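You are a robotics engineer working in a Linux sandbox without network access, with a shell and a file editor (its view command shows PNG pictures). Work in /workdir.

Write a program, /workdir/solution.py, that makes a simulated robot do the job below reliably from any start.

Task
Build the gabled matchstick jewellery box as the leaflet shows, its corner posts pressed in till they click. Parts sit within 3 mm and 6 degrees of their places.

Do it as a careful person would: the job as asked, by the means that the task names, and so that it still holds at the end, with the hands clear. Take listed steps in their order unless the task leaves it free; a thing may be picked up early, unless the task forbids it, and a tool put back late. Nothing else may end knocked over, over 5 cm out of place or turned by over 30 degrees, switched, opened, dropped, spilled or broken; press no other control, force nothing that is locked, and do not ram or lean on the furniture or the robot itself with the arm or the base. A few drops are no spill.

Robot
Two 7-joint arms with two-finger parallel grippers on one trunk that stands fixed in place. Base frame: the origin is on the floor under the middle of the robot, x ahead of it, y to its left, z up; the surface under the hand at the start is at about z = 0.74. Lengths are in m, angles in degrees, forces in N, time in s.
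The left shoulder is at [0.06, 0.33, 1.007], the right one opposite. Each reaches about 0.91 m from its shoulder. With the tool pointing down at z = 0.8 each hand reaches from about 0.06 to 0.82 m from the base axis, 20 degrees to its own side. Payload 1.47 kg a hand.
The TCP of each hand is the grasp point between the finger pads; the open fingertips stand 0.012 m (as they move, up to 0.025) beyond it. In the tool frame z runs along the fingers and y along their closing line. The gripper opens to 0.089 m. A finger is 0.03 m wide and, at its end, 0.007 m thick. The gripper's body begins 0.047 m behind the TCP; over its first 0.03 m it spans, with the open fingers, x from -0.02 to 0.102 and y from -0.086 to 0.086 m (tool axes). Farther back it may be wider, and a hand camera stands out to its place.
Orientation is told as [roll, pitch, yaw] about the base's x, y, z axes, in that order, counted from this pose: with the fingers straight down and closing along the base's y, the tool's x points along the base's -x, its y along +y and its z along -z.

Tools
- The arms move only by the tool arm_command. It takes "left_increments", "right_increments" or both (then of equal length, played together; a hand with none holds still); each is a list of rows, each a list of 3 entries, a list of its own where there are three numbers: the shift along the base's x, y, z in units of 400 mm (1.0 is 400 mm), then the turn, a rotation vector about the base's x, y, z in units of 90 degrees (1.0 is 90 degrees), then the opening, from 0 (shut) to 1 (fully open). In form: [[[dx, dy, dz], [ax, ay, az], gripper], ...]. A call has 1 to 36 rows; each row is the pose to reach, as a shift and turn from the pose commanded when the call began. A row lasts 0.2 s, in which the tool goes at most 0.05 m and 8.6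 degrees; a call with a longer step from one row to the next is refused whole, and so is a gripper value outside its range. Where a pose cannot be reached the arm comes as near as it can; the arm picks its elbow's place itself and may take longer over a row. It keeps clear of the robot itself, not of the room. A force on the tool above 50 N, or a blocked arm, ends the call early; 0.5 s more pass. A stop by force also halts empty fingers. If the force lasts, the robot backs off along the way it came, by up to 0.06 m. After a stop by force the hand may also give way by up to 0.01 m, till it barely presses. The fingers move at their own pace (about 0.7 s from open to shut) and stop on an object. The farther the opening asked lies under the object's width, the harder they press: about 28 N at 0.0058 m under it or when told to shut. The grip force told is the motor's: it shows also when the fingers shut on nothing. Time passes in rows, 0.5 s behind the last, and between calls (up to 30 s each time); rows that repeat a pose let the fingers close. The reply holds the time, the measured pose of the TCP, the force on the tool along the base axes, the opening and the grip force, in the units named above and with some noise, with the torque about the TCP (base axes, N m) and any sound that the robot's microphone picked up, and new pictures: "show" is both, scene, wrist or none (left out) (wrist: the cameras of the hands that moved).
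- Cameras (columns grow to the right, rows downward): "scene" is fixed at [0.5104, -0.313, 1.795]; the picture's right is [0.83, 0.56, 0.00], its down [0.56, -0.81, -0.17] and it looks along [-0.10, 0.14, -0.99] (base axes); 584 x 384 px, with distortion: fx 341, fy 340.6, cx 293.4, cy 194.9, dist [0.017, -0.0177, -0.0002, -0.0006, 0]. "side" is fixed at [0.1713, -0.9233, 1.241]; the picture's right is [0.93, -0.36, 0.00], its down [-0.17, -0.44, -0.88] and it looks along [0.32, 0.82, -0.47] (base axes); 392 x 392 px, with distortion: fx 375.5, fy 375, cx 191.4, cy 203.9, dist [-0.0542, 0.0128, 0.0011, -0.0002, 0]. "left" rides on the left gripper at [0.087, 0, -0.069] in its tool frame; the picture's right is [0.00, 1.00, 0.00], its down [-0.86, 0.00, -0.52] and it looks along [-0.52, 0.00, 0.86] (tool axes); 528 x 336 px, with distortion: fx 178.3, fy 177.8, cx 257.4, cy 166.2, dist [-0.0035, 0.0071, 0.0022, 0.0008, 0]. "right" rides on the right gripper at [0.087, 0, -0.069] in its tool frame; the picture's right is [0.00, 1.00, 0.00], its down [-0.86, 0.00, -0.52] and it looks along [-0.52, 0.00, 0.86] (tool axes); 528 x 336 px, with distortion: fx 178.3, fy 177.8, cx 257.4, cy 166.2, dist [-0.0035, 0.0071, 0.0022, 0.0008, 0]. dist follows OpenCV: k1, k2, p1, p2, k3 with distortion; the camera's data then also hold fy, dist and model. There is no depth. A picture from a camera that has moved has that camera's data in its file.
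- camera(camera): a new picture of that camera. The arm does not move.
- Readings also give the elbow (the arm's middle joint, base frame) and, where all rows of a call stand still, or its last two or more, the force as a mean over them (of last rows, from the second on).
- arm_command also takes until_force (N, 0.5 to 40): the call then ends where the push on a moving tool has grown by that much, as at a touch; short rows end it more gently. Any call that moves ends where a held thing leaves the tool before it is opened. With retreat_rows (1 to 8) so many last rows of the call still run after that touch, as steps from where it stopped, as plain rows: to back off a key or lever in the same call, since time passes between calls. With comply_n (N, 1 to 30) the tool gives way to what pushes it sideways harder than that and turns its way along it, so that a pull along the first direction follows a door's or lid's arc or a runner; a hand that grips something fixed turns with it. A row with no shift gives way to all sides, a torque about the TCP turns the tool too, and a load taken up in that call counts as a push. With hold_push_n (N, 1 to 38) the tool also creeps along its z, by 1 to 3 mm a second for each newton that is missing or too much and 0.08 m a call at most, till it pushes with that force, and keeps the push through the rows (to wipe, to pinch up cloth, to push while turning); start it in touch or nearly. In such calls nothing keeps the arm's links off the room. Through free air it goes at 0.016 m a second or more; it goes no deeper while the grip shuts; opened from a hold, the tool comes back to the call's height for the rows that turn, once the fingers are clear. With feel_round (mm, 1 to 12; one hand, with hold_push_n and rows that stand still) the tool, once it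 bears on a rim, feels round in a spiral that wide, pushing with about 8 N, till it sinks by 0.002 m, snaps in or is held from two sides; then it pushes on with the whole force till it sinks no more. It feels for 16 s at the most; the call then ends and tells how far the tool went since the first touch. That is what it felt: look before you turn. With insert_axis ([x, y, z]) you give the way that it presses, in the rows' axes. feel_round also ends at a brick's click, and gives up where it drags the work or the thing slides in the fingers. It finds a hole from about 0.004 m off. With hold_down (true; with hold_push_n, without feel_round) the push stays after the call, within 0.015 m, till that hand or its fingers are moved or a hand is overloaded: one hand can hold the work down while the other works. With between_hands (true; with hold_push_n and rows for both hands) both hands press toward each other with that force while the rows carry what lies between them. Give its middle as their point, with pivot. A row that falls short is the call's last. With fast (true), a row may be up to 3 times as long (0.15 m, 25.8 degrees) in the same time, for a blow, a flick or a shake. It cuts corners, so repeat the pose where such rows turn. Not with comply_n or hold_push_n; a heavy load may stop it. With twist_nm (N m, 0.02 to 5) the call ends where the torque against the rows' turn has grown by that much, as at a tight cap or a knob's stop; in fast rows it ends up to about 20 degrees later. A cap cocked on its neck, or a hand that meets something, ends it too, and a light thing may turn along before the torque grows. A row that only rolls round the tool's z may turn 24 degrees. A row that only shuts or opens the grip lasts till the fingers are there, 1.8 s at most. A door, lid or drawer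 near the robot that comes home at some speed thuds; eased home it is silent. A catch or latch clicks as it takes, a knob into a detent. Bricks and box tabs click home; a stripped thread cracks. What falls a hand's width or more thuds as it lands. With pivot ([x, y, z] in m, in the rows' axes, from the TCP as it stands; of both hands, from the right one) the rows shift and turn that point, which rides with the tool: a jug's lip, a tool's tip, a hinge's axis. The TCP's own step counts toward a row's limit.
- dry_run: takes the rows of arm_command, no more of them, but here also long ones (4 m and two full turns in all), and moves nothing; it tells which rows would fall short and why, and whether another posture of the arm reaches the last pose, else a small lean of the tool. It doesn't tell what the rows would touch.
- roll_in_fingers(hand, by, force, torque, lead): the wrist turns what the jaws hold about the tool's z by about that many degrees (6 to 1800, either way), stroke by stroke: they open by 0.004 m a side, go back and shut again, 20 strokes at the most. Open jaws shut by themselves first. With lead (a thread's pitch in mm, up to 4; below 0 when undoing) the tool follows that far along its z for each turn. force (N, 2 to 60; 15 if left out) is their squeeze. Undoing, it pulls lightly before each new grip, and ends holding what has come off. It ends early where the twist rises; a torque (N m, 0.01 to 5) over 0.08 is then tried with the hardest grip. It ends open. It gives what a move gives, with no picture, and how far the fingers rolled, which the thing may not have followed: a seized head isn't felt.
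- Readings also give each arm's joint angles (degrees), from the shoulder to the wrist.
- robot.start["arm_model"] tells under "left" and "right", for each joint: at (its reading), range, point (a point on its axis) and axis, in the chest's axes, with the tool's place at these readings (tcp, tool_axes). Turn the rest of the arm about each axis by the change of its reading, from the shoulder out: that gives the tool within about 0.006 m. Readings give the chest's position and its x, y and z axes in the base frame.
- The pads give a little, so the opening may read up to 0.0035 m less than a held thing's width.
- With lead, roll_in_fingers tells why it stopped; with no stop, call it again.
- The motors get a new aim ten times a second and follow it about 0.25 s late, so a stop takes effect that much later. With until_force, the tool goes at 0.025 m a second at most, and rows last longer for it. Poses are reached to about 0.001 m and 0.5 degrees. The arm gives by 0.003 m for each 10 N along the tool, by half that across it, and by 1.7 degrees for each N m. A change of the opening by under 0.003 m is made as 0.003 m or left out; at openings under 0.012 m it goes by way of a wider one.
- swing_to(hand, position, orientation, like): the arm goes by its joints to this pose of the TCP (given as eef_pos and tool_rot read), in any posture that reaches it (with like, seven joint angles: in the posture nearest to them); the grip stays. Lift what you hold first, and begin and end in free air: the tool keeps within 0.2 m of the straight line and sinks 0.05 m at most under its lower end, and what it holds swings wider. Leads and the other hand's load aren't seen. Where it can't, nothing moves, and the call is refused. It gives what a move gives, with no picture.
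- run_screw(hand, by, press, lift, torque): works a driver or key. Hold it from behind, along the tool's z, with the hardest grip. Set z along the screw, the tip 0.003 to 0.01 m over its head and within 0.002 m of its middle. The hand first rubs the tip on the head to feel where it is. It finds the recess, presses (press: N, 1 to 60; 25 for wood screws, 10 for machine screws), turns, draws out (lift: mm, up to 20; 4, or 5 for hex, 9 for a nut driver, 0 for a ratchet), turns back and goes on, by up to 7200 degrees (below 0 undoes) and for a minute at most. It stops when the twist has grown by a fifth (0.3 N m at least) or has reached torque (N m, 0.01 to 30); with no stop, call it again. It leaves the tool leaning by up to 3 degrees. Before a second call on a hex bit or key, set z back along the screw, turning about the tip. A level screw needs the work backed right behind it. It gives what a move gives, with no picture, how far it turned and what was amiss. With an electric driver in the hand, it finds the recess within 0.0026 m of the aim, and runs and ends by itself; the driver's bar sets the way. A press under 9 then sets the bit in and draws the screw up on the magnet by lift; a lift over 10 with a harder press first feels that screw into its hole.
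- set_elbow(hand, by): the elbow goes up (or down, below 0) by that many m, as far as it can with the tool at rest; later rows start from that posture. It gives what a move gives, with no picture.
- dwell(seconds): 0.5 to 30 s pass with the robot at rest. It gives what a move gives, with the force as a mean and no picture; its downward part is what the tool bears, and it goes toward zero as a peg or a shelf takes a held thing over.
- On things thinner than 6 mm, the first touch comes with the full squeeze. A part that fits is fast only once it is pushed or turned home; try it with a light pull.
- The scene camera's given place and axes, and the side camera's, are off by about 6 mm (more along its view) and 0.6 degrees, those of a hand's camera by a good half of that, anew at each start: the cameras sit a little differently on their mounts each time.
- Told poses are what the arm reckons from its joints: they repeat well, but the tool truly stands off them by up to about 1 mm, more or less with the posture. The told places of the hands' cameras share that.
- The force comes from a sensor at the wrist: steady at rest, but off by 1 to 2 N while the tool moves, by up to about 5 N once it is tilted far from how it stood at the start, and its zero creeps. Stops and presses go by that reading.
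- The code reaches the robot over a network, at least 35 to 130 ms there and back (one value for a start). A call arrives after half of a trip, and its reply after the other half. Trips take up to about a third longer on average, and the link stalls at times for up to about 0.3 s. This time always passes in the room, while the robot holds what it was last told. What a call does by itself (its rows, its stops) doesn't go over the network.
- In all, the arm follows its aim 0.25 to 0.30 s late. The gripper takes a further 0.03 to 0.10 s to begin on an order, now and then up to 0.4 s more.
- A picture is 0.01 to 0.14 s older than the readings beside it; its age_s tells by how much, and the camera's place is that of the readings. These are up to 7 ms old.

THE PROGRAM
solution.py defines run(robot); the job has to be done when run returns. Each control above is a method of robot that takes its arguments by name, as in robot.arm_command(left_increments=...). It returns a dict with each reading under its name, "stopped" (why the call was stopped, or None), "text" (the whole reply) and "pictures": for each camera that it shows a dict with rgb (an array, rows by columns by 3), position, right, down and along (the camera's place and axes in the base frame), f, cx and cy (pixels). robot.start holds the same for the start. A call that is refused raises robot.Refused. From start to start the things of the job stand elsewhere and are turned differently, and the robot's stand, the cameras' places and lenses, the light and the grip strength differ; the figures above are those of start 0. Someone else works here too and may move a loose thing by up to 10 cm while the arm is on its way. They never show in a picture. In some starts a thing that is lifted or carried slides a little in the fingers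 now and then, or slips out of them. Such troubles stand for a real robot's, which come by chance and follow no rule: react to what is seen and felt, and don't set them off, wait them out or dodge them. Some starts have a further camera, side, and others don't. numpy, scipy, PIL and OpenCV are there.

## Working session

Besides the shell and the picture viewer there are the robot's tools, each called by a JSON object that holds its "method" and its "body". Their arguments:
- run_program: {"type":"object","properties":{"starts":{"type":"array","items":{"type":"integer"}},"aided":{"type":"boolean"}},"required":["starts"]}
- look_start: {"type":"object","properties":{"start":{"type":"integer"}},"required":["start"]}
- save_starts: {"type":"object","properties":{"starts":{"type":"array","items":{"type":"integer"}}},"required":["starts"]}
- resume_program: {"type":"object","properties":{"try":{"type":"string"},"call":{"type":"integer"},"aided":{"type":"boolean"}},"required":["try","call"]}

Start 0 reads:
clock: 0.0
left_eef_pos: [0.3674, 0.1346, 1.0916]
left_tool_rot: [0.0, 0.0, 0.0]
left_contact_force: [0.0, 0.0, 0.0]
left_moment: [0.0, 0.0, 0.0]
left_width: 0.0889
left_grasp_force: 0.0
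left_joint angles: [61.1, -24.1, -22.4, 117.9, -9.0, 84.6, -138.7]
left_elbow: [0.041, 0.4059, 1.294]
right_eef_pos: [0.3989, -0.2357, 1.095]
right_tool_rot: [0.0, -0.1, 0.2]
right_contact_force: [0.0, 0.0, 0.0]
right_moment: [0.0, 0.0, 0.0]
right_width: 0.0889
right_grasp_force: 0.0
right_joint angles: [77.3, -37.8, -42.5, 118.1, -24.5, 91.4, -139.5]
right_elbow: [0.0618, -0.483, 1.2621]
chest position: [0.0001, -0.0001, 1.0071]
chest axes: [[1.0, 0.0004, 0.0], [-0.0004, 1.0, 0.0], [0.0, 0.0, 1.0]]
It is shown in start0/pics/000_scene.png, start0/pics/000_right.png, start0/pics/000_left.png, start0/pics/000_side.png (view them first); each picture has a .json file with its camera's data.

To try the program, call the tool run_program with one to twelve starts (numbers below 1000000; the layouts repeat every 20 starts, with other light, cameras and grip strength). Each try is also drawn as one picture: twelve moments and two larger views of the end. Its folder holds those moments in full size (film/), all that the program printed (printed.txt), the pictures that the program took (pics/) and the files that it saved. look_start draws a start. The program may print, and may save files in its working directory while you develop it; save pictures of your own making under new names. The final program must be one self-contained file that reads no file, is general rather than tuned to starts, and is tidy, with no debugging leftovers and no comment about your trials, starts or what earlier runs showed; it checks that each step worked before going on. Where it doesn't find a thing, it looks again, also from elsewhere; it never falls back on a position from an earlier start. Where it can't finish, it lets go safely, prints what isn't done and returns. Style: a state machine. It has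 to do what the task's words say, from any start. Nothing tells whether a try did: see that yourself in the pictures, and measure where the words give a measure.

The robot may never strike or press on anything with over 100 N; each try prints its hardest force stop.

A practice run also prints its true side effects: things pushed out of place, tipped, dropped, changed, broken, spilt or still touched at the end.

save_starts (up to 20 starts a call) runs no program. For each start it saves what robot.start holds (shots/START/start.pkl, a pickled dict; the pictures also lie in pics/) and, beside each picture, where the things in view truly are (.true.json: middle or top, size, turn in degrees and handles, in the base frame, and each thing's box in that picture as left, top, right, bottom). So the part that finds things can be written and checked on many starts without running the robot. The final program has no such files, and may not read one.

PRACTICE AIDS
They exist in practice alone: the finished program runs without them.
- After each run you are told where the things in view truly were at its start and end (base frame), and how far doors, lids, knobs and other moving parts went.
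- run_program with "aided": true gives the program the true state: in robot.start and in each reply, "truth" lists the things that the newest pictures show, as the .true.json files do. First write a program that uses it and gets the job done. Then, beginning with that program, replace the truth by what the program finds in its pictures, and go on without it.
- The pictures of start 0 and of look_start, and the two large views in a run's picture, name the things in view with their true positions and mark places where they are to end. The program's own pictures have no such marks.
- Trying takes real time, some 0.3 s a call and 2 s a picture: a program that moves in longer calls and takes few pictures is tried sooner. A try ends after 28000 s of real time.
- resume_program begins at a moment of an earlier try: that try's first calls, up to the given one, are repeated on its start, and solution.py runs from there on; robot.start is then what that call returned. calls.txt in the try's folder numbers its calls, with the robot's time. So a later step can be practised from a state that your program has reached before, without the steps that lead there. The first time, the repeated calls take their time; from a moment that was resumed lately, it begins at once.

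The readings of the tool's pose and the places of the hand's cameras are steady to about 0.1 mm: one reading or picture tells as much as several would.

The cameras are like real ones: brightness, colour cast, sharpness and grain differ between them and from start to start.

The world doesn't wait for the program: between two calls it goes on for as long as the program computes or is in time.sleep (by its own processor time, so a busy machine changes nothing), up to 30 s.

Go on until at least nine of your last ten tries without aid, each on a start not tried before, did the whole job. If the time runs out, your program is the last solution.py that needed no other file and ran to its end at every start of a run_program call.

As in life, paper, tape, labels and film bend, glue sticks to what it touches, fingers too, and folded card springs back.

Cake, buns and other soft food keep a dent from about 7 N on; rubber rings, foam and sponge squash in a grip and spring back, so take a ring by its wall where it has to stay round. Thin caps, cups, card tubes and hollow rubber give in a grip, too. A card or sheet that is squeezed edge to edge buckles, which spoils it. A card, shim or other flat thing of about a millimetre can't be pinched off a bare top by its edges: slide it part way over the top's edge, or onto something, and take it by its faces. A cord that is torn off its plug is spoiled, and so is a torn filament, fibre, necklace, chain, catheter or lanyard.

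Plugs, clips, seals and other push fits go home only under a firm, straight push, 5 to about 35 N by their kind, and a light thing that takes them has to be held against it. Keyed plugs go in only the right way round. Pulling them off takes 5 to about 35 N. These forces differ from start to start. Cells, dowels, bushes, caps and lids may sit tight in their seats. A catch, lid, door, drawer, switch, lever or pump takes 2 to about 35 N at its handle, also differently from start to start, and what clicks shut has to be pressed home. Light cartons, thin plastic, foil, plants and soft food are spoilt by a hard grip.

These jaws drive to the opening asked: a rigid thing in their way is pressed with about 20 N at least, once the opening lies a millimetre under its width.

```bash
cd /workdir && ls -laR . | head -100 && cat start0/pics/*.json
```

```text
.:
total 16
drwxr-xr-x  4 agent agent 4096 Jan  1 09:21 .
drwxr-xr-x 22 root  root  4096 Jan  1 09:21 ..
drwxr-xr-x  2 agent agent 4096 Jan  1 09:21 pics
drwxr-xr-x  3 agent agent 4096 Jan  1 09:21 start0

./pics:
total 8
drwxr-xr-x 2 agent agent 4096 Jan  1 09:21 .
drwxr-xr-x 4 agent agent 4096 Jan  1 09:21 ..

./start0:
total 12
drwxr-xr-x 3 agent agent 4096 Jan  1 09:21 .
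drwxr-xr-x 4 agent agent 4096 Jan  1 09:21 ..
drwxr-xr-x 2 agent agent 4096 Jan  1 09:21 pics

./start0/pics:
total 1156
drwxr-xr-x 2 agent agent   4096 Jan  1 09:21 .
drwxr-xr-x 3 agent agent   4096 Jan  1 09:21 ..
-rw-r--r-- 1 agent agent    275 Jan  1  1970 000_left.json
-rw-r--r-- 1 agent agent 237149 Jan  1  1970 000_left.png
-rw-r--r-- 1 agent agent    274 Jan  1  1970 000_right.json
-rw-r--r-- 1 agent agent 278573 Jan  1  1970 000_right.png
-rw-r--r-- 1 agent agent    275 Jan  1  1970 000_scene.json
-rw-r--r-- 1 agent agent 367012 Jan  1  1970 000_scene.png
-rw-r--r-- 1 agent agent    277 Jan  1  1970 000_side.json
-rw-r--r-- 1 agent agent 269995 Jan  1  1970 000_side.png
{"position": [0.2808, 0.1344, 1.1605], "right": [-0.0009, 1.0, -0.0011], "down": [0.8568, 0.0013, 0.5157], "along": [0.5157, -0.0005, -0.8568], "f": 178.3, "cx": 257.4, "cy": 166.2, "fy": 177.8, "dist": [-0.0035, 0.0071, 0.0022, 0.0008, 0], "model": "radial", "age_s": 0.096}{"position": [0.3121, -0.2362, 1.1648], "right": [-0.0035, 1.0, -0.0011], "down": [0.8556, 0.0035, 0.5177], "along": [0.5177, 0.001, -0.8556], "f": 178.3, "cx": 257.4, "cy": 166.2, "fy": 177.8, "dist": [-0.0035, 0.0071, 0.0022, 0.0008, 0], "model": "radial", "age_s": 0.093}{"position": [0.5104, -0.313, 1.795], "right": [0.8258, 0.5639, 0.0], "down": [0.5557, -0.8138, -0.1701], "along": [-0.0959, 0.1405, -0.9854], "f": 341.0, "cx": 293.4, "cy": 194.9, "fy": 340.6, "dist": [0.017, -0.0177, -0.0002, -0.0006, 0], "model": "radial", "age_s": 0.085}{"position": [0.1713, -0.9233, 1.241], "right": [0.9324, -0.3615, 0.0], "down": [-0.1708, -0.4404, -0.8814], "along": [0.3186, 0.8218, -0.4724], "f": 375.5, "cx": 191.4, "cy": 203.9, "fy": 375.0, "dist": [-0.0542, 0.0128, 0.0011, -0.0002, 0], "model": "radial", "age_s": 0.094}
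```

View /workdir/start0/pics/000_scene.png

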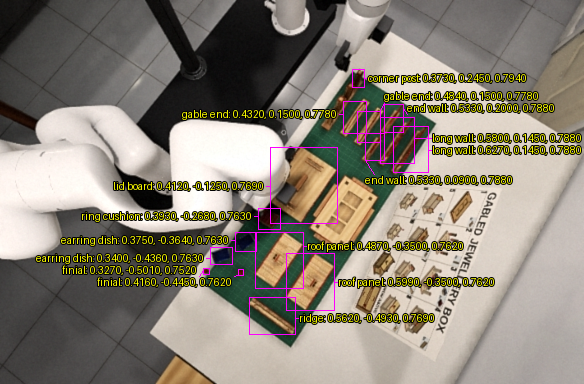

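View /workdir/start0/pics/000_right.png

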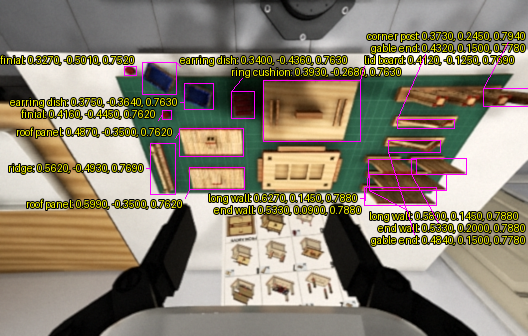

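View /workdir/start0/pics/000_left.png

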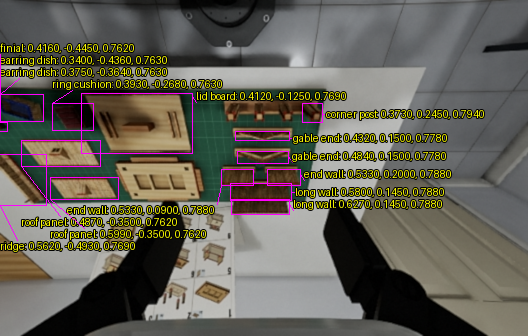

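View /workdir/start0/pics/000_side.png

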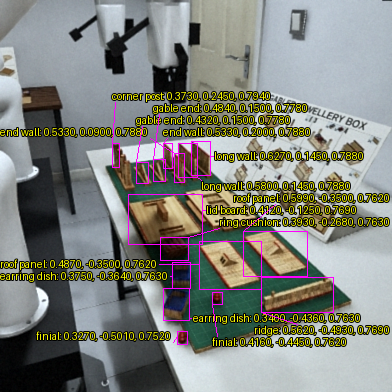

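{"method": "save_starts", "body": {"starts": [0,1,2,3,4,5,6,7,8,9,10,11,12,13,14,15,16,17,18,19]}}

```text
shots/0: start.pkl, pics/000_scene.true.json, pics/000_right.true.json, pics/000_left.true.json, pics/000_side.true.json
shots/1: start.pkl, pics/000_scene.true.json, pics/000_right.true.json, pics/000_left.true.json, pics/000_side.true.json
shots/2: start.pkl, pics/000_scene.true.json, pics/000_right.true.json, pics/000_left.true.json, pics/000_side.true.json
shots/3: start.pkl, pics/000_scene.true.json, pics/000_right.true.json, pics/000_left.true.json, pics/000_side.true.json
shots/4: start.pkl, pics/000_scene.true.json, pics/000_right.true.json, pics/000_left.true.json, pics/000_side.true.json
shots/5: start.pkl, pics/000_scene.true.json, pics/000_right.true.json, pics/000_left.true.json, pics/000_side.true.json
shots/6: start.pkl, pics/000_scene.true.json, pics/000_right.true.json, pics/000_left.true.json, pics/000_side.true.json
shots/7: start.pkl, pics/000_scene.true.json, pics/000_right.true.json, pics/000_left.true.json, pics/000_side.true.json
shots/8: start.pkl, pics/000_scene.true.json, pics/000_right.true.json, pics/000_left.true.json, pics/000_side.true.json
shots/9: start.pkl, pics/000_scene.true.json, pics/000_right.true.json, pics/000_left.true.json, pics/000_side.true.json
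shots/10: start.pkl, pics/000_scene.true.json, pics/000_right.true.json, pics/000_left.true.json, pics/000_side.true.json
shots/11: start.pkl, pics/000_scene.true.json, pics/000_right.true.json, pics/000_left.true.json, pics/000_side.true.json
shots/12: start.pkl, pics/000_scene.true.json, pics/000_right.true.json, pics/000_left.true.json, pics/000_side.true.json
shots/13: start.pkl, pics/000_scene.true.json, pics/000_right.true.json, pics/000_left.true.json, pics/000_side.true.json
shots/14: start.pkl, pics/000_scene.true.json, pics/000_right.true.json, pics/000_left.true.json, pics/000_side.true.json
shots/15: start.pkl, pics/000_scene.true.json, pics/000_right.true.json, pics/000_left.true.json, pics/000_side.true.json
shots/16: start.pkl, pics/000_scene.true.json, pics/000_right.true.json, pics/000_left.true.json, pics/000_side.true.json
shots/17: start.pkl, pics/000_scene.true.json, pics/000_right.true.json, pics/000_left.true.json, pics/000_side.true.json
shots/18: start.pkl, pics/000_scene.true.json, pics/000_right.true.json, pics/000_left.true.json, pics/000_side.true.json
shots/19: start.pkl, pics/000_scene.true.json, pics/000_right.true.json, pics/000_left.true.json, pics/000_side.true.json
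```

```bash
cd /workdir && nproc && free -g && python3 -V && python3 -c "import cv2, scipy, numpy, PIL; print(cv2.__version__, scipy.__version__, numpy.__version__, PIL.__version__)"; pip list 2>/dev/null | head -50; ls -R shots | head -50
```

```text
2
               total        used        free      shared  buff/cache   available
Mem:               3           0           3           0           0           3
Swap:              0           0           0
Python 3.13.15
4.12.0 1.16.1 2.3.5 12.3.0
shots:
0
1
10
11
12
13
14
15
16
17
18
19
2
3
4
5
6
7
8
9

shots/0:
pics
start.pkl

shots/0/pics:
000_left.json
000_left.png
000_left.true.json
000_right.json
000_right.png
000_right.true.json
000_scene.json
000_scene.png
000_scene.true.json
000_side.json
000_side.png
000_side.true.json

shots/1:
pics
start.pkl

shots/1/pics:
000_left.json
000_left.png
000_left.true.json
000_right.json
000_right.png
```

```bash
cd /workdir && cat shots/0/pics/000_scene.true.json; echo; python3 -c "
import pickle
d=pickle.load(open('shots/0/start.pkl','rb'))
for k,v in d.items():
    if k=='pictures':
        for c,p in v.items():
            print(c,{a:(b if a!='rgb' else b.shape) for a,b in p.items()})
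    else: print(k,':',v)
"
```

```text
{"time_s": 0.0, "things": [{"name": "ring cushion", "centre": [0.393, -0.268, 0.763], "size": [0.044, 0.05, 0.024], "yaw": 94.0, "tilt": 0, "foot_top_z": [0.751, 0.774], "box": [258, 208, 280, 229]}, {"name": "earring dish", "centre": [0.375, -0.364, 0.763], "size": [0.034, 0.05, 0.024], "yaw": -22.0, "tilt": 0, "foot_top_z": [0.751, 0.775], "box": [235, 232, 256, 251]}, {"name": "earring dish", "centre": [0.34, -0.436, 0.763], "size": [0.034, 0.05, 0.024], "yaw": 144.0, "tilt": 0, "foot_top_z": [0.751, 0.775], "box": [210, 247, 232, 264]}, {"name": "long wall", "centre": [0.627, 0.145, 0.788], "size": [0.149, 0.005, 0.075], "yaw": -90.0, "tilt": 0, "foot_top_z": [0.751, 0.826], "box": [393, 126, 428, 172]}, {"name": "long wall", "centre": [0.58, 0.145, 0.788], "size": [0.149, 0.005, 0.075], "yaw": -90.0, "tilt": 0, "foot_top_z": [0.751, 0.826], "box": [380, 117, 414, 163]}, {"name": "end wall", "centre": [0.533, 0.2, 0.788], "size": [0.074, 0.005, 0.075], "yaw": -90.0, "tilt": 0, "foot_top_z": [0.751, 0.826], "box": [384, 104, 403, 132]}, {"name": "end wall", "centre": [0.533, 0.09, 0.788], "size": [0.074, 0.005, 0.075], "yaw": -90.0, "tilt": 0, "foot_top_z": [0.751, 0.826], "box": [365, 133, 384, 160]}, {"name": "lid board", "centre": [0.412, -0.125, 0.769], "size": [0.196, 0.136, 0.037], "yaw": -90.0, "tilt": 0, "foot_top_z": [0.751, 0.788], "box": [270, 147, 337, 223]}, {"name": "gable end", "centre": [0.432, 0.15, 0.778], "size": [0.127, 0.009, 0.054], "yaw": -90.0, "tilt": 0, "foot_top_z": [0.751, 0.805], "box": [343, 101, 366, 133]}, {"name": "gable end", "centre": [0.484, 0.15, 0.778], "size": [0.127, 0.009, 0.054], "yaw": 90.0, "tilt": 0, "foot_top_z": [0.751, 0.805], "box": [357, 111, 380, 142]}, {"name": "roof panel", "centre":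 [0.487, -0.35, 0.762], "size": [0.149, 0.073, 0.022], "yaw": -90.0, "tilt": 0, "foot_top_z": [0.751, 0.773], "box": [255, 232, 303, 288]}, {"name": "roof panel", "centre": [0.599, -0.35, 0.762], "size": [0.149, 0.073, 0.022], "yaw": 90.0, "tilt": 0, "foot_top_z": [0.751, 0.773], "box": [286, 253, 334, 310]}, {"name": "ridge", "centre": [0.562, -0.493, 0.769], "size": [0.148, 0.024, 0.035], "yaw": 0.0, "tilt": 0, "foot_top_z": [0.751, 0.786], "box": [249, 297, 295, 334]}, {"name": "finial", "centre": [0.327, -0.501, 0.752], "size": [0.016, 0.016, 0.023], "yaw": -144.0, "tilt": 0, "foot_top_z": [0.74, 0.763], "box": [203, 268, 209, 274]}, {"name": "finial", "centre": [0.416, -0.445, 0.762], "size": [0.016, 0.016, 0.023], "yaw": -168.0, "tilt": 0, "foot_top_z": [0.751, 0.774], "box": [238, 269, 243, 275]}, {"name": "corner post", "centre": [0.373, 0.245, 0.794], "size": [0.018, 0.018, 0.084], "yaw": -90.0, "tilt": 0, "foot_top_z": [0.752, 0.836], "box": [352, 69, 364, 87]}]}
stopped : None
text : clock: 0.0
left_eef_pos: [0.3674, 0.1346, 1.0916]
left_tool_rot: [0.0, 0.0, 0.0]
left_contact_force: [0.0, 0.0, 0.0]
left_moment: [0.0, 0.0, 0.0]
left_width: 0.0889
left_grasp_force: 0.0
left_joint angles: [61.1, -24.1, -22.4, 117.9, -9.0, 84.6, -138.7]
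left_elbow: [0.041, 0.4059, 1.294]
right_eef_pos: [0.3989, -0.2357, 1.095]
right_tool_rot: [0.0, -0.1, 0.2]
right_contact_force: [0.0, 0.0, 0.0]
right_moment: [0.0, 0.0, 0.0]
right_width: 0.0889
right_grasp_force: 0.0
right_joint angles: [77.3, -37.8, -42.5, 118.1, -24.5, 91.4, -139.5]
right_elbow: [0.0618, -0.483, 1.2621]
chest position: [0.0001, -0.0001, 1.0071]
chest axes: [[1.0, 0.0004, 0.0], [-0.0004, 1.0, 0.0], [0.0, 0.0, 1.0]]
clock : 0.0
left_eef_pos : [0.3674, 0.1346, 1.0916]
left_tool_rot : [0.0, 0.0, 0.0]
left_contact_force : [0.0, 0.0, 0.0]
left_moment : [0.0, 0.0, 0.0]
left_width : 0.0889
left_grasp_force : 0.0
left_joint angles : [61.1, -24.1, -22.4, 117.9, -9.0, 84.6, -138.7]
left_elbow : [0.041, 0.4059, 1.294]
right_eef_pos : [0.3989, -0.2357, 1.095]
right_tool_rot : [0.0, -0.1, 0.2]
right_contact_force : [0.0, 0.0, 0.0]
right_moment : [0.0, 0.0, 0.0]
right_width : 0.0889
right_grasp_force : 0.0
right_joint angles : [77.3, -37.8, -42.5, 118.1, -24.5, 91.4, -139.5]
right_elbow : [0.0618, -0.483, 1.2621]
chest position : [0.0001, -0.0001, 1.0071]
chest axes : [[1.0, 0.0004, 0.0], [-0.0004, 1.0, 0.0], [0.0, 0.0, 1.0]]
scene {'position': array([ 0.5104, -0.313 ,  1.795 ]), 'right': array([0.8258, 0.5639, 0.    ]), 'down': array([ 0.5557, -0.8138, -0.1701]), 'along': array([-0.0959,  0.1405, -0.9854]), 'f': 341.0, 'cx': 293.4, 'cy': 194.9, 'fy': 340.6, 'dist': array([ 0.017 , -0.0177, -0.0002, -0.0006,  0.    ]), 'model': 'radial', 'age_s': 0.085, 'rgb': (384, 584, 3)}
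right {'position': array([ 0.3121, -0.2362,  1.1648]), 'right': array([-0.0035,  1.    , -0.0011]), 'down': array([0.8556, 0.0035, 0.5177]), 'along': array([ 0.5177,  0.001 , -0.8556]), 'f': 178.3, 'cx': 257.4, 'cy': 166.2, 'fy': 177.8, 'dist': array([-0.0035,  0.0071,  0.0022,  0.0008,  0.    ]), 'model': 'radial', 'age_s': 0.093, 'rgb': (336, 528, 3)}
left {'position': array([0.2808, 0.1344, 1.1605]), 'right': array([-9.0e-04,  1.0e+00, -1.1e-03]), 'down': array([0.8568, 0.0013, 0.5157]), 'along': array([ 5.157e-01, -5.000e-04, -8.568e-01]), 'f': 178.3, 'cx': 257.4, 'cy': 166.2, 'fy': 177.8, 'dist': array([-0.0035,  0.0071,  0.0022,  0.0008,  0.    ]), 'model': 'radial', 'age_s': 0.096, 'rgb': (336, 528, 3)}
side {'position': array([ 0.1713, -0.9233,  1.241 ]), 'right': array([ 0.9324, -0.3615,  0.    ]), 'down': array([-0.1708, -0.4404, -0.8814]), 'along': array([ 0.3186,  0.8218, -0.4724]), 'f': 375.5, 'cx': 191.4, 'cy': 203.9, 'fy': 375.0, 'dist': array([-0.0542,  0.0128,  0.0011, -0.0002,  0.    ]), 'model': 'radial', 'age_s': 0.094, 'rgb': (392, 392, 3)}
arm_model : {'left': {'at': [61.15, -24.1, -22.45, 117.92, -8.99, 84.62, -138.65], 'range': [[-175.0, 175.0], [-116.0, 118.0], [-175.0, 175.0], [-3.0, 181.0], [-175.0, 175.0], [-95.0, 178.0], [-175.0, 175.0]], 'point': [[0.06, 0.33, 0.0], [0.06, 0.33, 0.0], [0.0023, 0.4348, 0.2675], [0.0412, 0.4057, 0.2873], [0.3106, 0.1848, 0.3313], [0.3106, 0.1848, 0.3313], [0.3677, 0.1346, 0.2343]], 'axis': [[0.0, 0.0, -1.0], [0.8759, 0.4826, 0.0], [0.197, -0.3576, -0.9129], [0.6413, 0.7513, -0.1559], [-0.7475, 0.6576, 0.094], [0.6605, 0.7508, -0.0003], [0.0004, 0.0001, 1.0]], 'slides': [False, False, False, False, False, False, False], 'tcp': [0.3676, 0.1346, 0.0845], 'tool_axes': [[-1.0, -0.0002, 0.0004], [-0.0002, 1.0, -0.0001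], [-0.0004, -0.0001, -1.0]]}, 'right': {'at': [77.31, -37.79, -42.51, 118.08, -24.51, 91.43, -139.46], 'range': [[-175.0, 175.0], [-116.0, 118.0], [-175.0, 175.0], [-3.0, 181.0], [-175.0, 175.0], [-95.0, 178.0], [-175.0, 175.0]], 'point': [[0.06, -0.33, 0.0], [0.06, -0.33, 0.0], [0.0205, -0.5052, 0.2315], [0.0619, -0.4831, 0.2553], [0.341, -0.2854, 0.3349], [0.341, -0.2854, 0.3349], [0.3988, -0.2358, 0.238]], 'axis': [[0.0, 0.0, 1.0], [-0.9756, 0.2197, 0.0], [-0.1346, -0.5978, 0.7903], [-0.6019, 0.6829, 0.414], [0.7579, 0.6518, 0.0266], [-0.6521, 0.7582, -0.0008], [0.0018, 0.0004, -1.0]], 'slides': [False, False, False, False, False, False, False], 'tcp': [0.399, -0.2357, 0.0882], 'tool_axes': [[-1.0, -0.0027, -0.0018], [-0.0027, 1.0, 0.0004], [0.0018, 0.0004, -1.0]]}}
```

```bash
cd /workdir && mkdir -p v && python3 -c "
import cv2
for c in ['scene','right','left','side']:
    im=cv2.imread(f'shots/0/pics/000_{c}.png')
    cv2.imwrite(f'v/{c}0.png',cv2.resize(im,None,fx=3,fy=3,interpolation=cv2.INTER_CUBIC))
"
```

```text
(no output)
```

View /workdir/v/scene0.png

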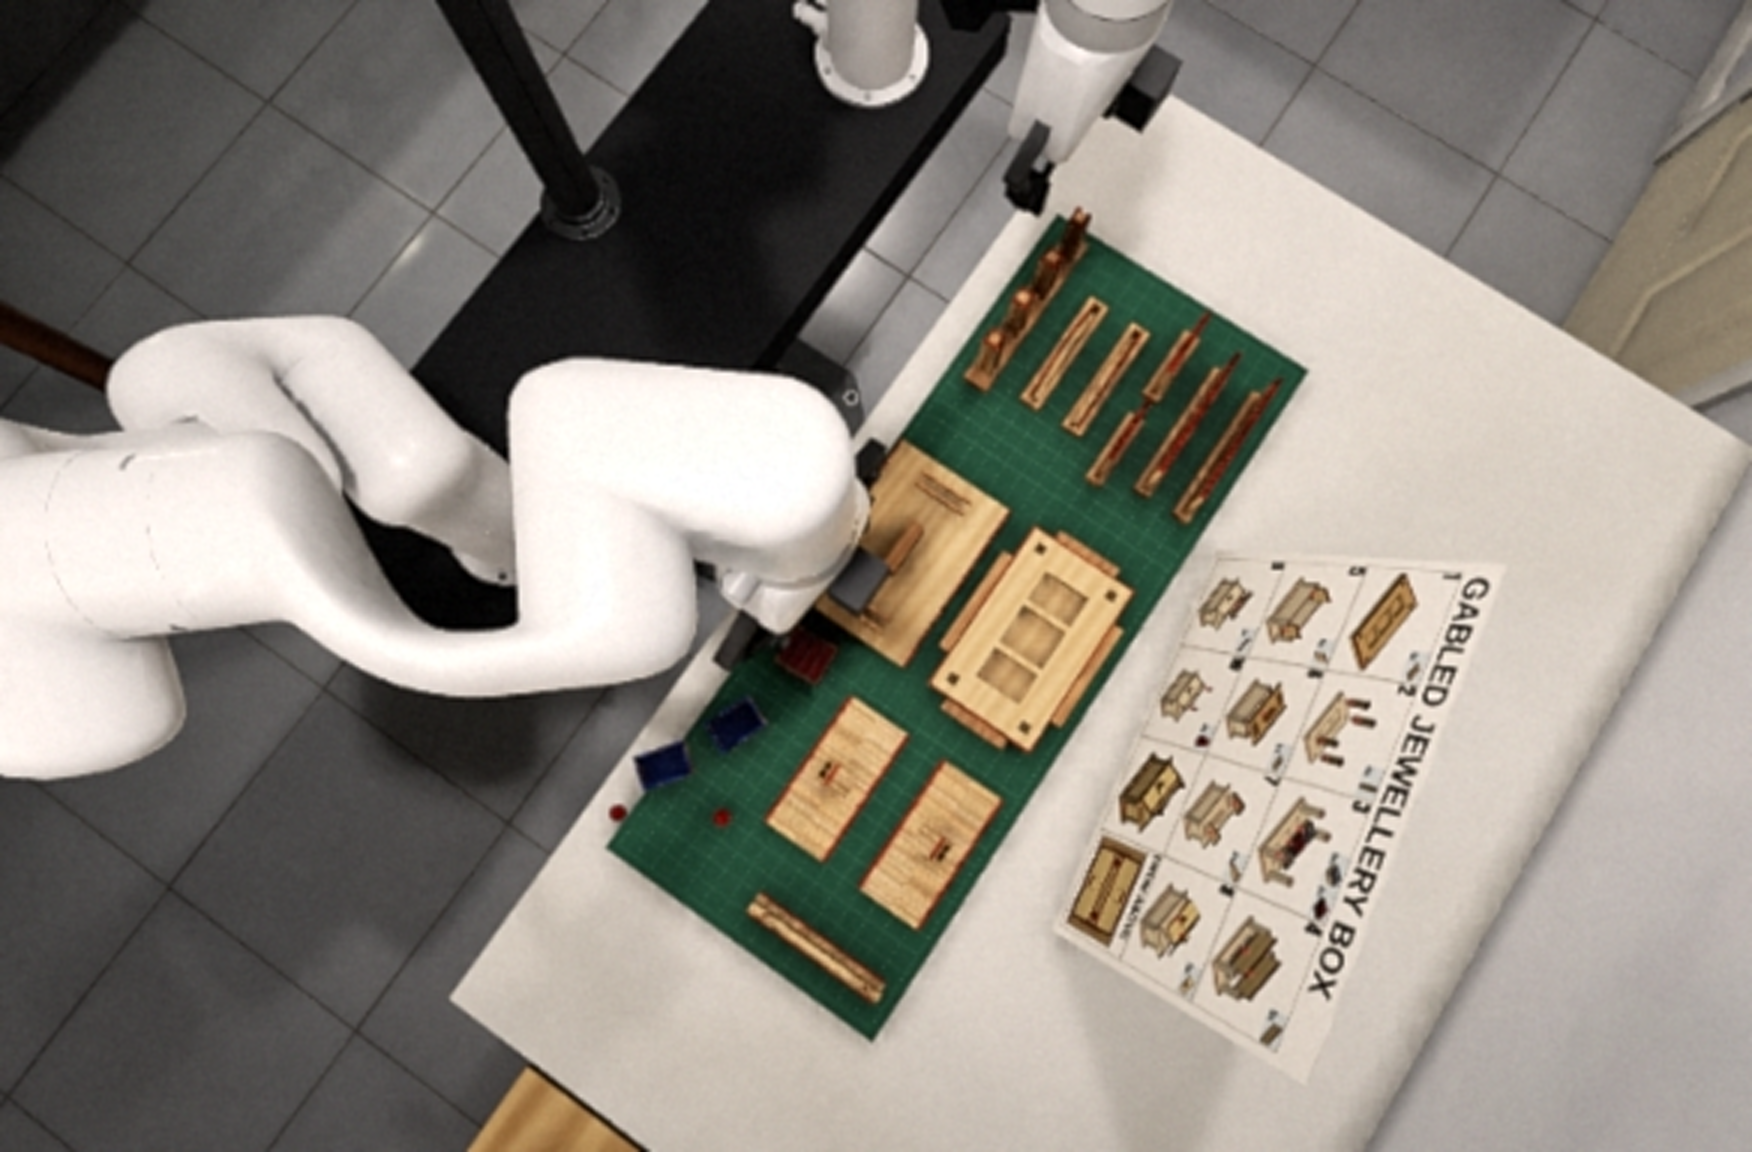

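View /workdir/v/right0.png

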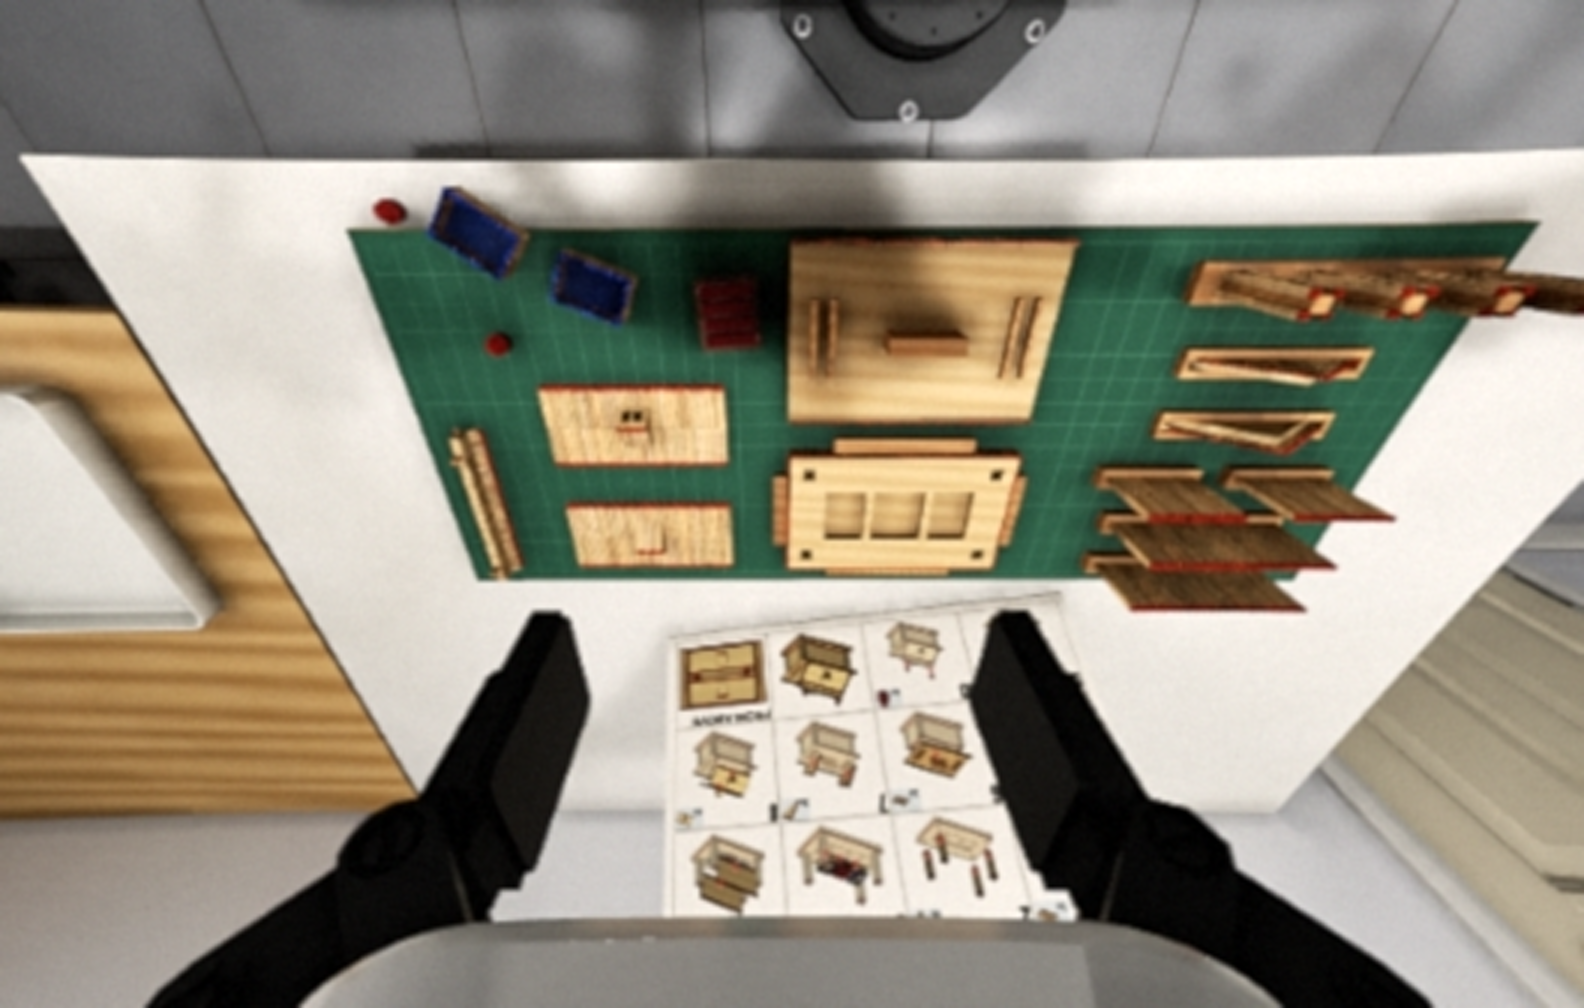

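View /workdir/v/side0.png

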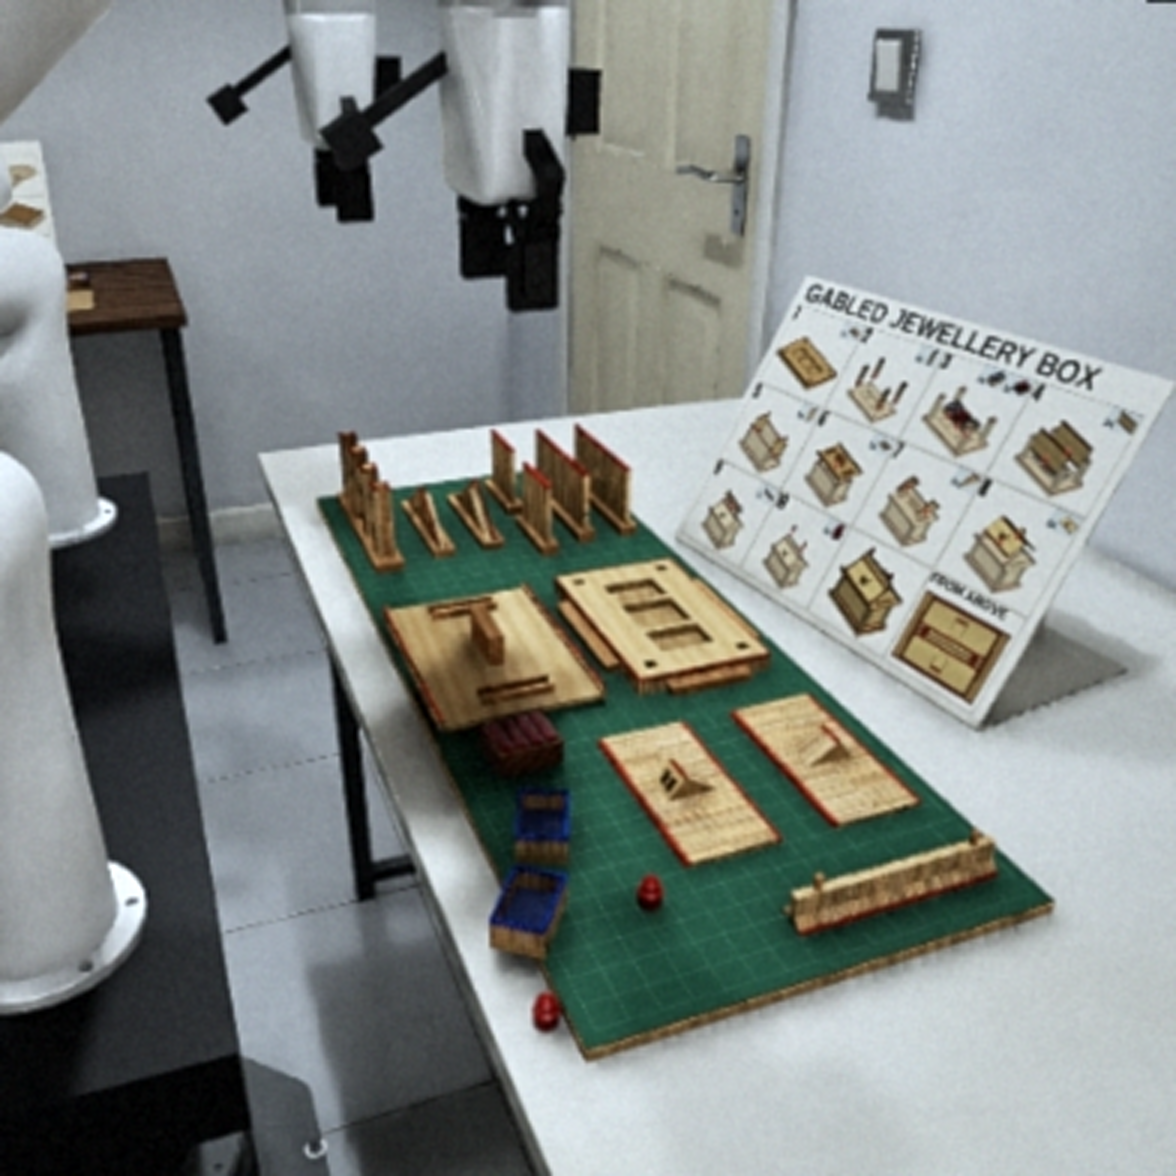

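```bash
cd /workdir && python3 -c "
import json,glob
for s in range(20):
    seen={}
    for c in ['scene','right','left','side']:
        try: d=json.load(open(f'shots/{s}/pics/000_{c}.true.json'))
        except Exception as e: print('no',c); continue
        for t in d['things']:
            seen[(t['name'],tuple(t['centre']))]=t
    print('start',s, len(seen))
    if s<4:
      for k in sorted(seen):
        t=seen[k]; print('  ',{a:b for a,b in t.items() if a!='box'})
"
```

```text
start 0 16
   {'name': 'corner post', 'centre': [0.373, 0.245, 0.794], 'size': [0.018, 0.018, 0.084], 'yaw': -90.0, 'tilt': 0, 'foot_top_z': [0.752, 0.836]}
   {'name': 'earring dish', 'centre': [0.34, -0.436, 0.763], 'size': [0.034, 0.05, 0.024], 'yaw': 144.0, 'tilt': 0, 'foot_top_z': [0.751, 0.775]}
   {'name': 'earring dish', 'centre': [0.375, -0.364, 0.763], 'size': [0.034, 0.05, 0.024], 'yaw': -22.0, 'tilt': 0, 'foot_top_z': [0.751, 0.775]}
   {'name': 'end wall', 'centre': [0.533, 0.09, 0.788], 'size': [0.074, 0.005, 0.075], 'yaw': -90.0, 'tilt': 0, 'foot_top_z': [0.751, 0.826]}
   {'name': 'end wall', 'centre': [0.533, 0.2, 0.788], 'size': [0.074, 0.005, 0.075], 'yaw': -90.0, 'tilt': 0, 'foot_top_z': [0.751, 0.826]}
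   {'name': 'finial', 'centre': [0.327, -0.501, 0.752], 'size': [0.016, 0.016, 0.023], 'yaw': -144.0, 'tilt': 0, 'foot_top_z': [0.74, 0.763]}
   {'name': 'finial', 'centre': [0.416, -0.445, 0.762], 'size': [0.016, 0.016, 0.023], 'yaw': -168.0, 'tilt': 0, 'foot_top_z': [0.751, 0.774]}
   {'name': 'gable end', 'centre': [0.432, 0.15, 0.778], 'size': [0.127, 0.009, 0.054], 'yaw': -90.0, 'tilt': 0, 'foot_top_z': [0.751, 0.805]}
   {'name': 'gable end', 'centre': [0.484, 0.15, 0.778], 'size': [0.127, 0.009, 0.054], 'yaw': 90.0, 'tilt': 0, 'foot_top_z': [0.751, 0.805]}
   {'name': 'lid board', 'centre': [0.412, -0.125, 0.769], 'size': [0.196, 0.136, 0.037], 'yaw': -90.0, 'tilt': 0, 'foot_top_z': [0.751, 0.788]}
   {'name': 'long wall', 'centre': [0.58, 0.145, 0.788], 'size': [0.149, 0.005, 0.075], 'yaw': -90.0, 'tilt': 0, 'foot_top_z': [0.751, 0.826]}
   {'name': 'long wall', 'centre': [0.627, 0.145, 0.788], 'size': [0.149, 0.005, 0.075], 'yaw': -90.0, 'tilt': 0, 'foot_top_z': [0.751, 0.826]}
   {'name': 'ridge', 'centre': [0.562, -0.493, 0.769], 'size': [0.148, 0.024, 0.035], 'yaw': 0.0, 'tilt': 0, 'foot_top_z': [0.751, 0.786]}
   {'name': 'ring cushion', 'centre': [0.393, -0.268, 0.763], 'size': [0.044, 0.05, 0.024], 'yaw': 94.0, 'tilt': 0, 'foot_top_z': [0.751, 0.774]}
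   {'name': 'roof panel', 'centre': [0.487, -0.35, 0.762], 'size': [0.149, 0.073, 0.022], 'yaw': -90.0, 'tilt': 0, 'foot_top_z': [0.751, 0.773]}
   {'name': 'roof panel', 'centre': [0.599, -0.35, 0.762], 'size': [0.149, 0.073, 0.022], 'yaw': 90.0, 'tilt': 0, 'foot_top_z': [0.751, 0.773]}
start 1 16
   {'name': 'corner post', 'centre': [0.473, 0.445, 0.794], 'size': [0.018, 0.018, 0.084], 'yaw': -90.0, 'tilt': 0, 'foot_top_z': [0.752, 0.836]}
   {'name': 'earring dish', 'centre': [0.482, -0.227, 0.763], 'size': [0.034, 0.05, 0.024], 'yaw': -90.0, 'tilt': 0, 'foot_top_z': [0.751, 0.775]}
   {'name': 'earring dish', 'centre': [0.505, -0.145, 0.763], 'size': [0.034, 0.05, 0.024], 'yaw': -108.0, 'tilt': 0, 'foot_top_z': [0.751, 0.775]}
   {'name': 'end wall', 'centre': [0.633, 0.29, 0.788], 'size': [0.074, 0.005, 0.075], 'yaw': -90.0, 'tilt': 0, 'foot_top_z': [0.751, 0.826]}
   {'name': 'end wall', 'centre': [0.633, 0.4, 0.788], 'size': [0.074, 0.005, 0.075], 'yaw': -90.0, 'tilt': 0, 'foot_top_z': [0.751, 0.826]}
   {'name': 'finial', 'centre': [0.475, -0.292, 0.762], 'size': [0.016, 0.016, 0.023], 'yaw': -83.0, 'tilt': 0, 'foot_top_z': [0.751, 0.774]}
   {'name': 'finial', 'centre': [0.583, -0.365, 0.747], 'size': [0.016, 0.016, 0.023], 'yaw': -177.0, 'tilt': 90, 'foot_top_z': [0.737, 0.758]}
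   {'name': 'gable end', 'centre': [0.532, 0.35, 0.778], 'size': [0.127, 0.009, 0.054], 'yaw': -90.0, 'tilt': 0, 'foot_top_z': [0.751, 0.805]}
   {'name': 'gable end', 'centre': [0.584, 0.35, 0.778], 'size': [0.127, 0.009, 0.054], 'yaw': 90.0, 'tilt': 0, 'foot_top_z': [0.751, 0.805]}
   {'name': 'lid board', 'centre': [0.512, 0.075, 0.769], 'size': [0.196, 0.136, 0.037], 'yaw': -90.0, 'tilt': 0, 'foot_top_z': [0.751, 0.788]}
   {'name': 'long wall', 'centre': [0.68, 0.345, 0.788], 'size': [0.149, 0.005, 0.075], 'yaw': -90.0, 'tilt': 0, 'foot_top_z': [0.751, 0.826]}
   {'name': 'long wall', 'centre': [0.727, 0.345, 0.788], 'size': [0.149, 0.005, 0.075], 'yaw': -90.0, 'tilt': 0, 'foot_top_z': [0.751, 0.826]}
   {'name': 'ridge', 'centre': [0.715, -0.296, 0.769], 'size': [0.148, 0.024, 0.035], 'yaw': 37.0, 'tilt': 0, 'foot_top_z': [0.751, 0.786]}
   {'name': 'ring cushion', 'centre': [0.491, -0.068, 0.763], 'size': [0.044, 0.05, 0.024], 'yaw': -80.0, 'tilt': 0, 'foot_top_z': [0.751, 0.774]}
   {'name': 'roof panel', 'centre': [0.587, -0.15, 0.762], 'size': [0.149, 0.073, 0.022], 'yaw': -90.0, 'tilt': 0, 'foot_top_z': [0.751, 0.773]}
   {'name': 'roof panel', 'centre': [0.699, -0.15, 0.762], 'size': [0.149, 0.073, 0.022], 'yaw': 90.0, 'tilt': 0, 'foot_top_z': [0.751, 0.773]}
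start 2 16
   {'name': 'corner post', 'centre': [0.523, 0.345, 0.794], 'size': [0.018, 0.018, 0.084], 'yaw': -90.0, 'tilt': 0, 'foot_top_z': [0.752, 0.836]}
   {'name': 'earring dish', 'centre': [0.512, -0.258, 0.763], 'size': [0.034, 0.05, 0.024], 'yaw': -112.0, 'tilt': 0, 'foot_top_z': [0.751, 0.775]}
   {'name': 'earring dish', 'centre': [0.532, -0.327, 0.763], 'size': [0.034, 0.05, 0.024], 'yaw': -90.0, 'tilt': 0, 'foot_top_z': [0.751, 0.775]}
   {'name': 'end wall', 'centre': [0.683, 0.19, 0.788], 'size': [0.074, 0.005, 0.075], 'yaw': -90.0, 'tilt': 0, 'foot_top_z': [0.751, 0.826]}
   {'name': 'end wall', 'centre': [0.683, 0.3, 0.788], 'size': [0.074, 0.005, 0.075], 'yaw': -90.0, 'tilt': 0, 'foot_top_z': [0.751, 0.826]}
   {'name': 'finial', 'centre': [0.509, -0.369, 0.762], 'size': [0.016, 0.016, 0.023], 'yaw': -46.0, 'tilt': 0, 'foot_top_z': [0.751, 0.774]}
   {'name': 'finial', 'centre': [0.553, -0.374, 0.762], 'size': [0.016, 0.016, 0.023], 'yaw': 42.0, 'tilt': 0, 'foot_top_z': [0.751, 0.774]}
   {'name': 'gable end', 'centre': [0.582, 0.25, 0.778], 'size': [0.127, 0.009, 0.054], 'yaw': -90.0, 'tilt': 0, 'foot_top_z': [0.751, 0.805]}
   {'name': 'gable end', 'centre': [0.634, 0.25, 0.778], 'size': [0.127, 0.009, 0.054], 'yaw': 90.0, 'tilt': 0, 'foot_top_z': [0.751, 0.805]}
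   {'name': 'lid board', 'centre': [0.562, -0.025, 0.769], 'size': [0.196, 0.136, 0.037], 'yaw': -90.0, 'tilt': 0, 'foot_top_z': [0.751, 0.788]}
   {'name': 'long wall', 'centre': [0.73, 0.245, 0.788], 'size': [0.149, 0.005, 0.075], 'yaw': -90.0, 'tilt': 0, 'foot_top_z': [0.751, 0.826]}
   {'name': 'long wall', 'centre': [0.777, 0.245, 0.788], 'size': [0.149, 0.005, 0.075], 'yaw': -90.0, 'tilt': 0, 'foot_top_z': [0.751, 0.826]}
   {'name': 'ridge', 'centre': [0.712, -0.393, 0.769], 'size': [0.148, 0.024, 0.035], 'yaw': 0.0, 'tilt': 0, 'foot_top_z': [0.751, 0.786]}
   {'name': 'ring cushion', 'centre': [0.553, -0.179, 0.763], 'size': [0.044, 0.05, 0.024], 'yaw': 38.0, 'tilt': 0, 'foot_top_z': [0.751, 0.774]}
   {'name': 'roof panel', 'centre': [0.637, -0.25, 0.762], 'size': [0.149, 0.073, 0.022], 'yaw': -90.0, 'tilt': 0, 'foot_top_z': [0.751, 0.773]}
   {'name': 'roof panel', 'centre': [0.749, -0.25, 0.762], 'size': [0.149, 0.073, 0.022], 'yaw': 90.0, 'tilt': 0, 'foot_top_z': [0.751, 0.773]}
start 3 16
   {'name': 'corner post', 'centre': [0.373, 0.395, 0.794], 'size': [0.018, 0.018, 0.084], 'yaw': -90.0, 'tilt': 0, 'foot_top_z': [0.752, 0.836]}
   {'name': 'earring dish', 'centre': [0.345, -0.197, 0.763], 'size': [0.034, 0.05, 0.024], 'yaw': -156.0, 'tilt': 0, 'foot_top_z': [0.751, 0.775]}
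   {'name': 'earring dish', 'centre': [0.349, -0.267, 0.763], 'size': [0.034, 0.05, 0.024], 'yaw': -73.0, 'tilt': 0, 'foot_top_z': [0.751, 0.775]}
   {'name': 'end wall', 'centre': [0.533, 0.24, 0.788], 'size': [0.074, 0.005, 0.075], 'yaw': -90.0, 'tilt': 0, 'foot_top_z': [0.751, 0.826]}
   {'name': 'end wall', 'centre': [0.533, 0.35, 0.788], 'size': [0.074, 0.005, 0.075], 'yaw': -90.0, 'tilt': 0, 'foot_top_z': [0.751, 0.826]}
   {'name': 'finial', 'centre': [0.423, -0.152, 0.762], 'size': [0.016, 0.016, 0.023], 'yaw': -82.0, 'tilt': 0, 'foot_top_z': [0.751, 0.774]}
   {'name': 'finial', 'centre': [0.454, -0.297, 0.762], 'size': [0.016, 0.016, 0.023], 'yaw': -76.0, 'tilt': 0, 'foot_top_z': [0.751, 0.774]}
   {'name': 'gable end', 'centre': [0.432, 0.3, 0.778], 'size': [0.127, 0.009, 0.054], 'yaw': -90.0, 'tilt': 0, 'foot_top_z': [0.751, 0.805]}
   {'name': 'gable end', 'centre': [0.484, 0.3, 0.778], 'size': [0.127, 0.009, 0.054], 'yaw': 90.0, 'tilt': 0, 'foot_top_z': [0.751, 0.805]}
   {'name': 'lid board', 'centre': [0.393, 0.001, 0.769], 'size': [0.196, 0.136, 0.037], 'yaw': 102.0, 'tilt': 0, 'foot_top_z': [0.751, 0.788]}
   {'name': 'long wall', 'centre': [0.58, 0.295, 0.788], 'size': [0.149, 0.005, 0.075], 'yaw': -90.0, 'tilt': 0, 'foot_top_z': [0.751, 0.826]}
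   {'name': 'long wall', 'centre': [0.627, 0.295, 0.788], 'size': [0.149, 0.005, 0.075], 'yaw': -90.0, 'tilt': 0, 'foot_top_z': [0.751, 0.826]}
   {'name': 'ridge', 'centre': [0.608, -0.346, 0.769], 'size': [0.148, 0.024, 0.035], 'yaw': 160.0, 'tilt': 0, 'foot_top_z': [0.751, 0.786]}
   {'name': 'ring cushion', 'centre': [0.385, -0.393, 0.76], 'size': [0.044, 0.05, 0.024], 'yaw': -175.0, 'tilt': 22, 'foot_top_z': [0.74, 0.781]}
   {'name': 'roof panel', 'centre': [0.487, -0.2, 0.762], 'size': [0.149, 0.073, 0.022], 'yaw': -90.0, 'tilt': 0, 'foot_top_z': [0.751, 0.773]}
   {'name': 'roof panel', 'centre': [0.613, -0.193, 0.762], 'size': [0.149, 0.073, 0.022], 'yaw': -110.0, 'tilt': 0, 'foot_top_z': [0.751, 0.773]}
start 4 16
start 5 16
start 6 16
start 7 16
start 8 16
start 9 16
start 10 16
start 11 16
start 12 16
start 13 16
start 14 16
start 15 16
start 16 16
start 17 16
start 18 16
start 19 16
```

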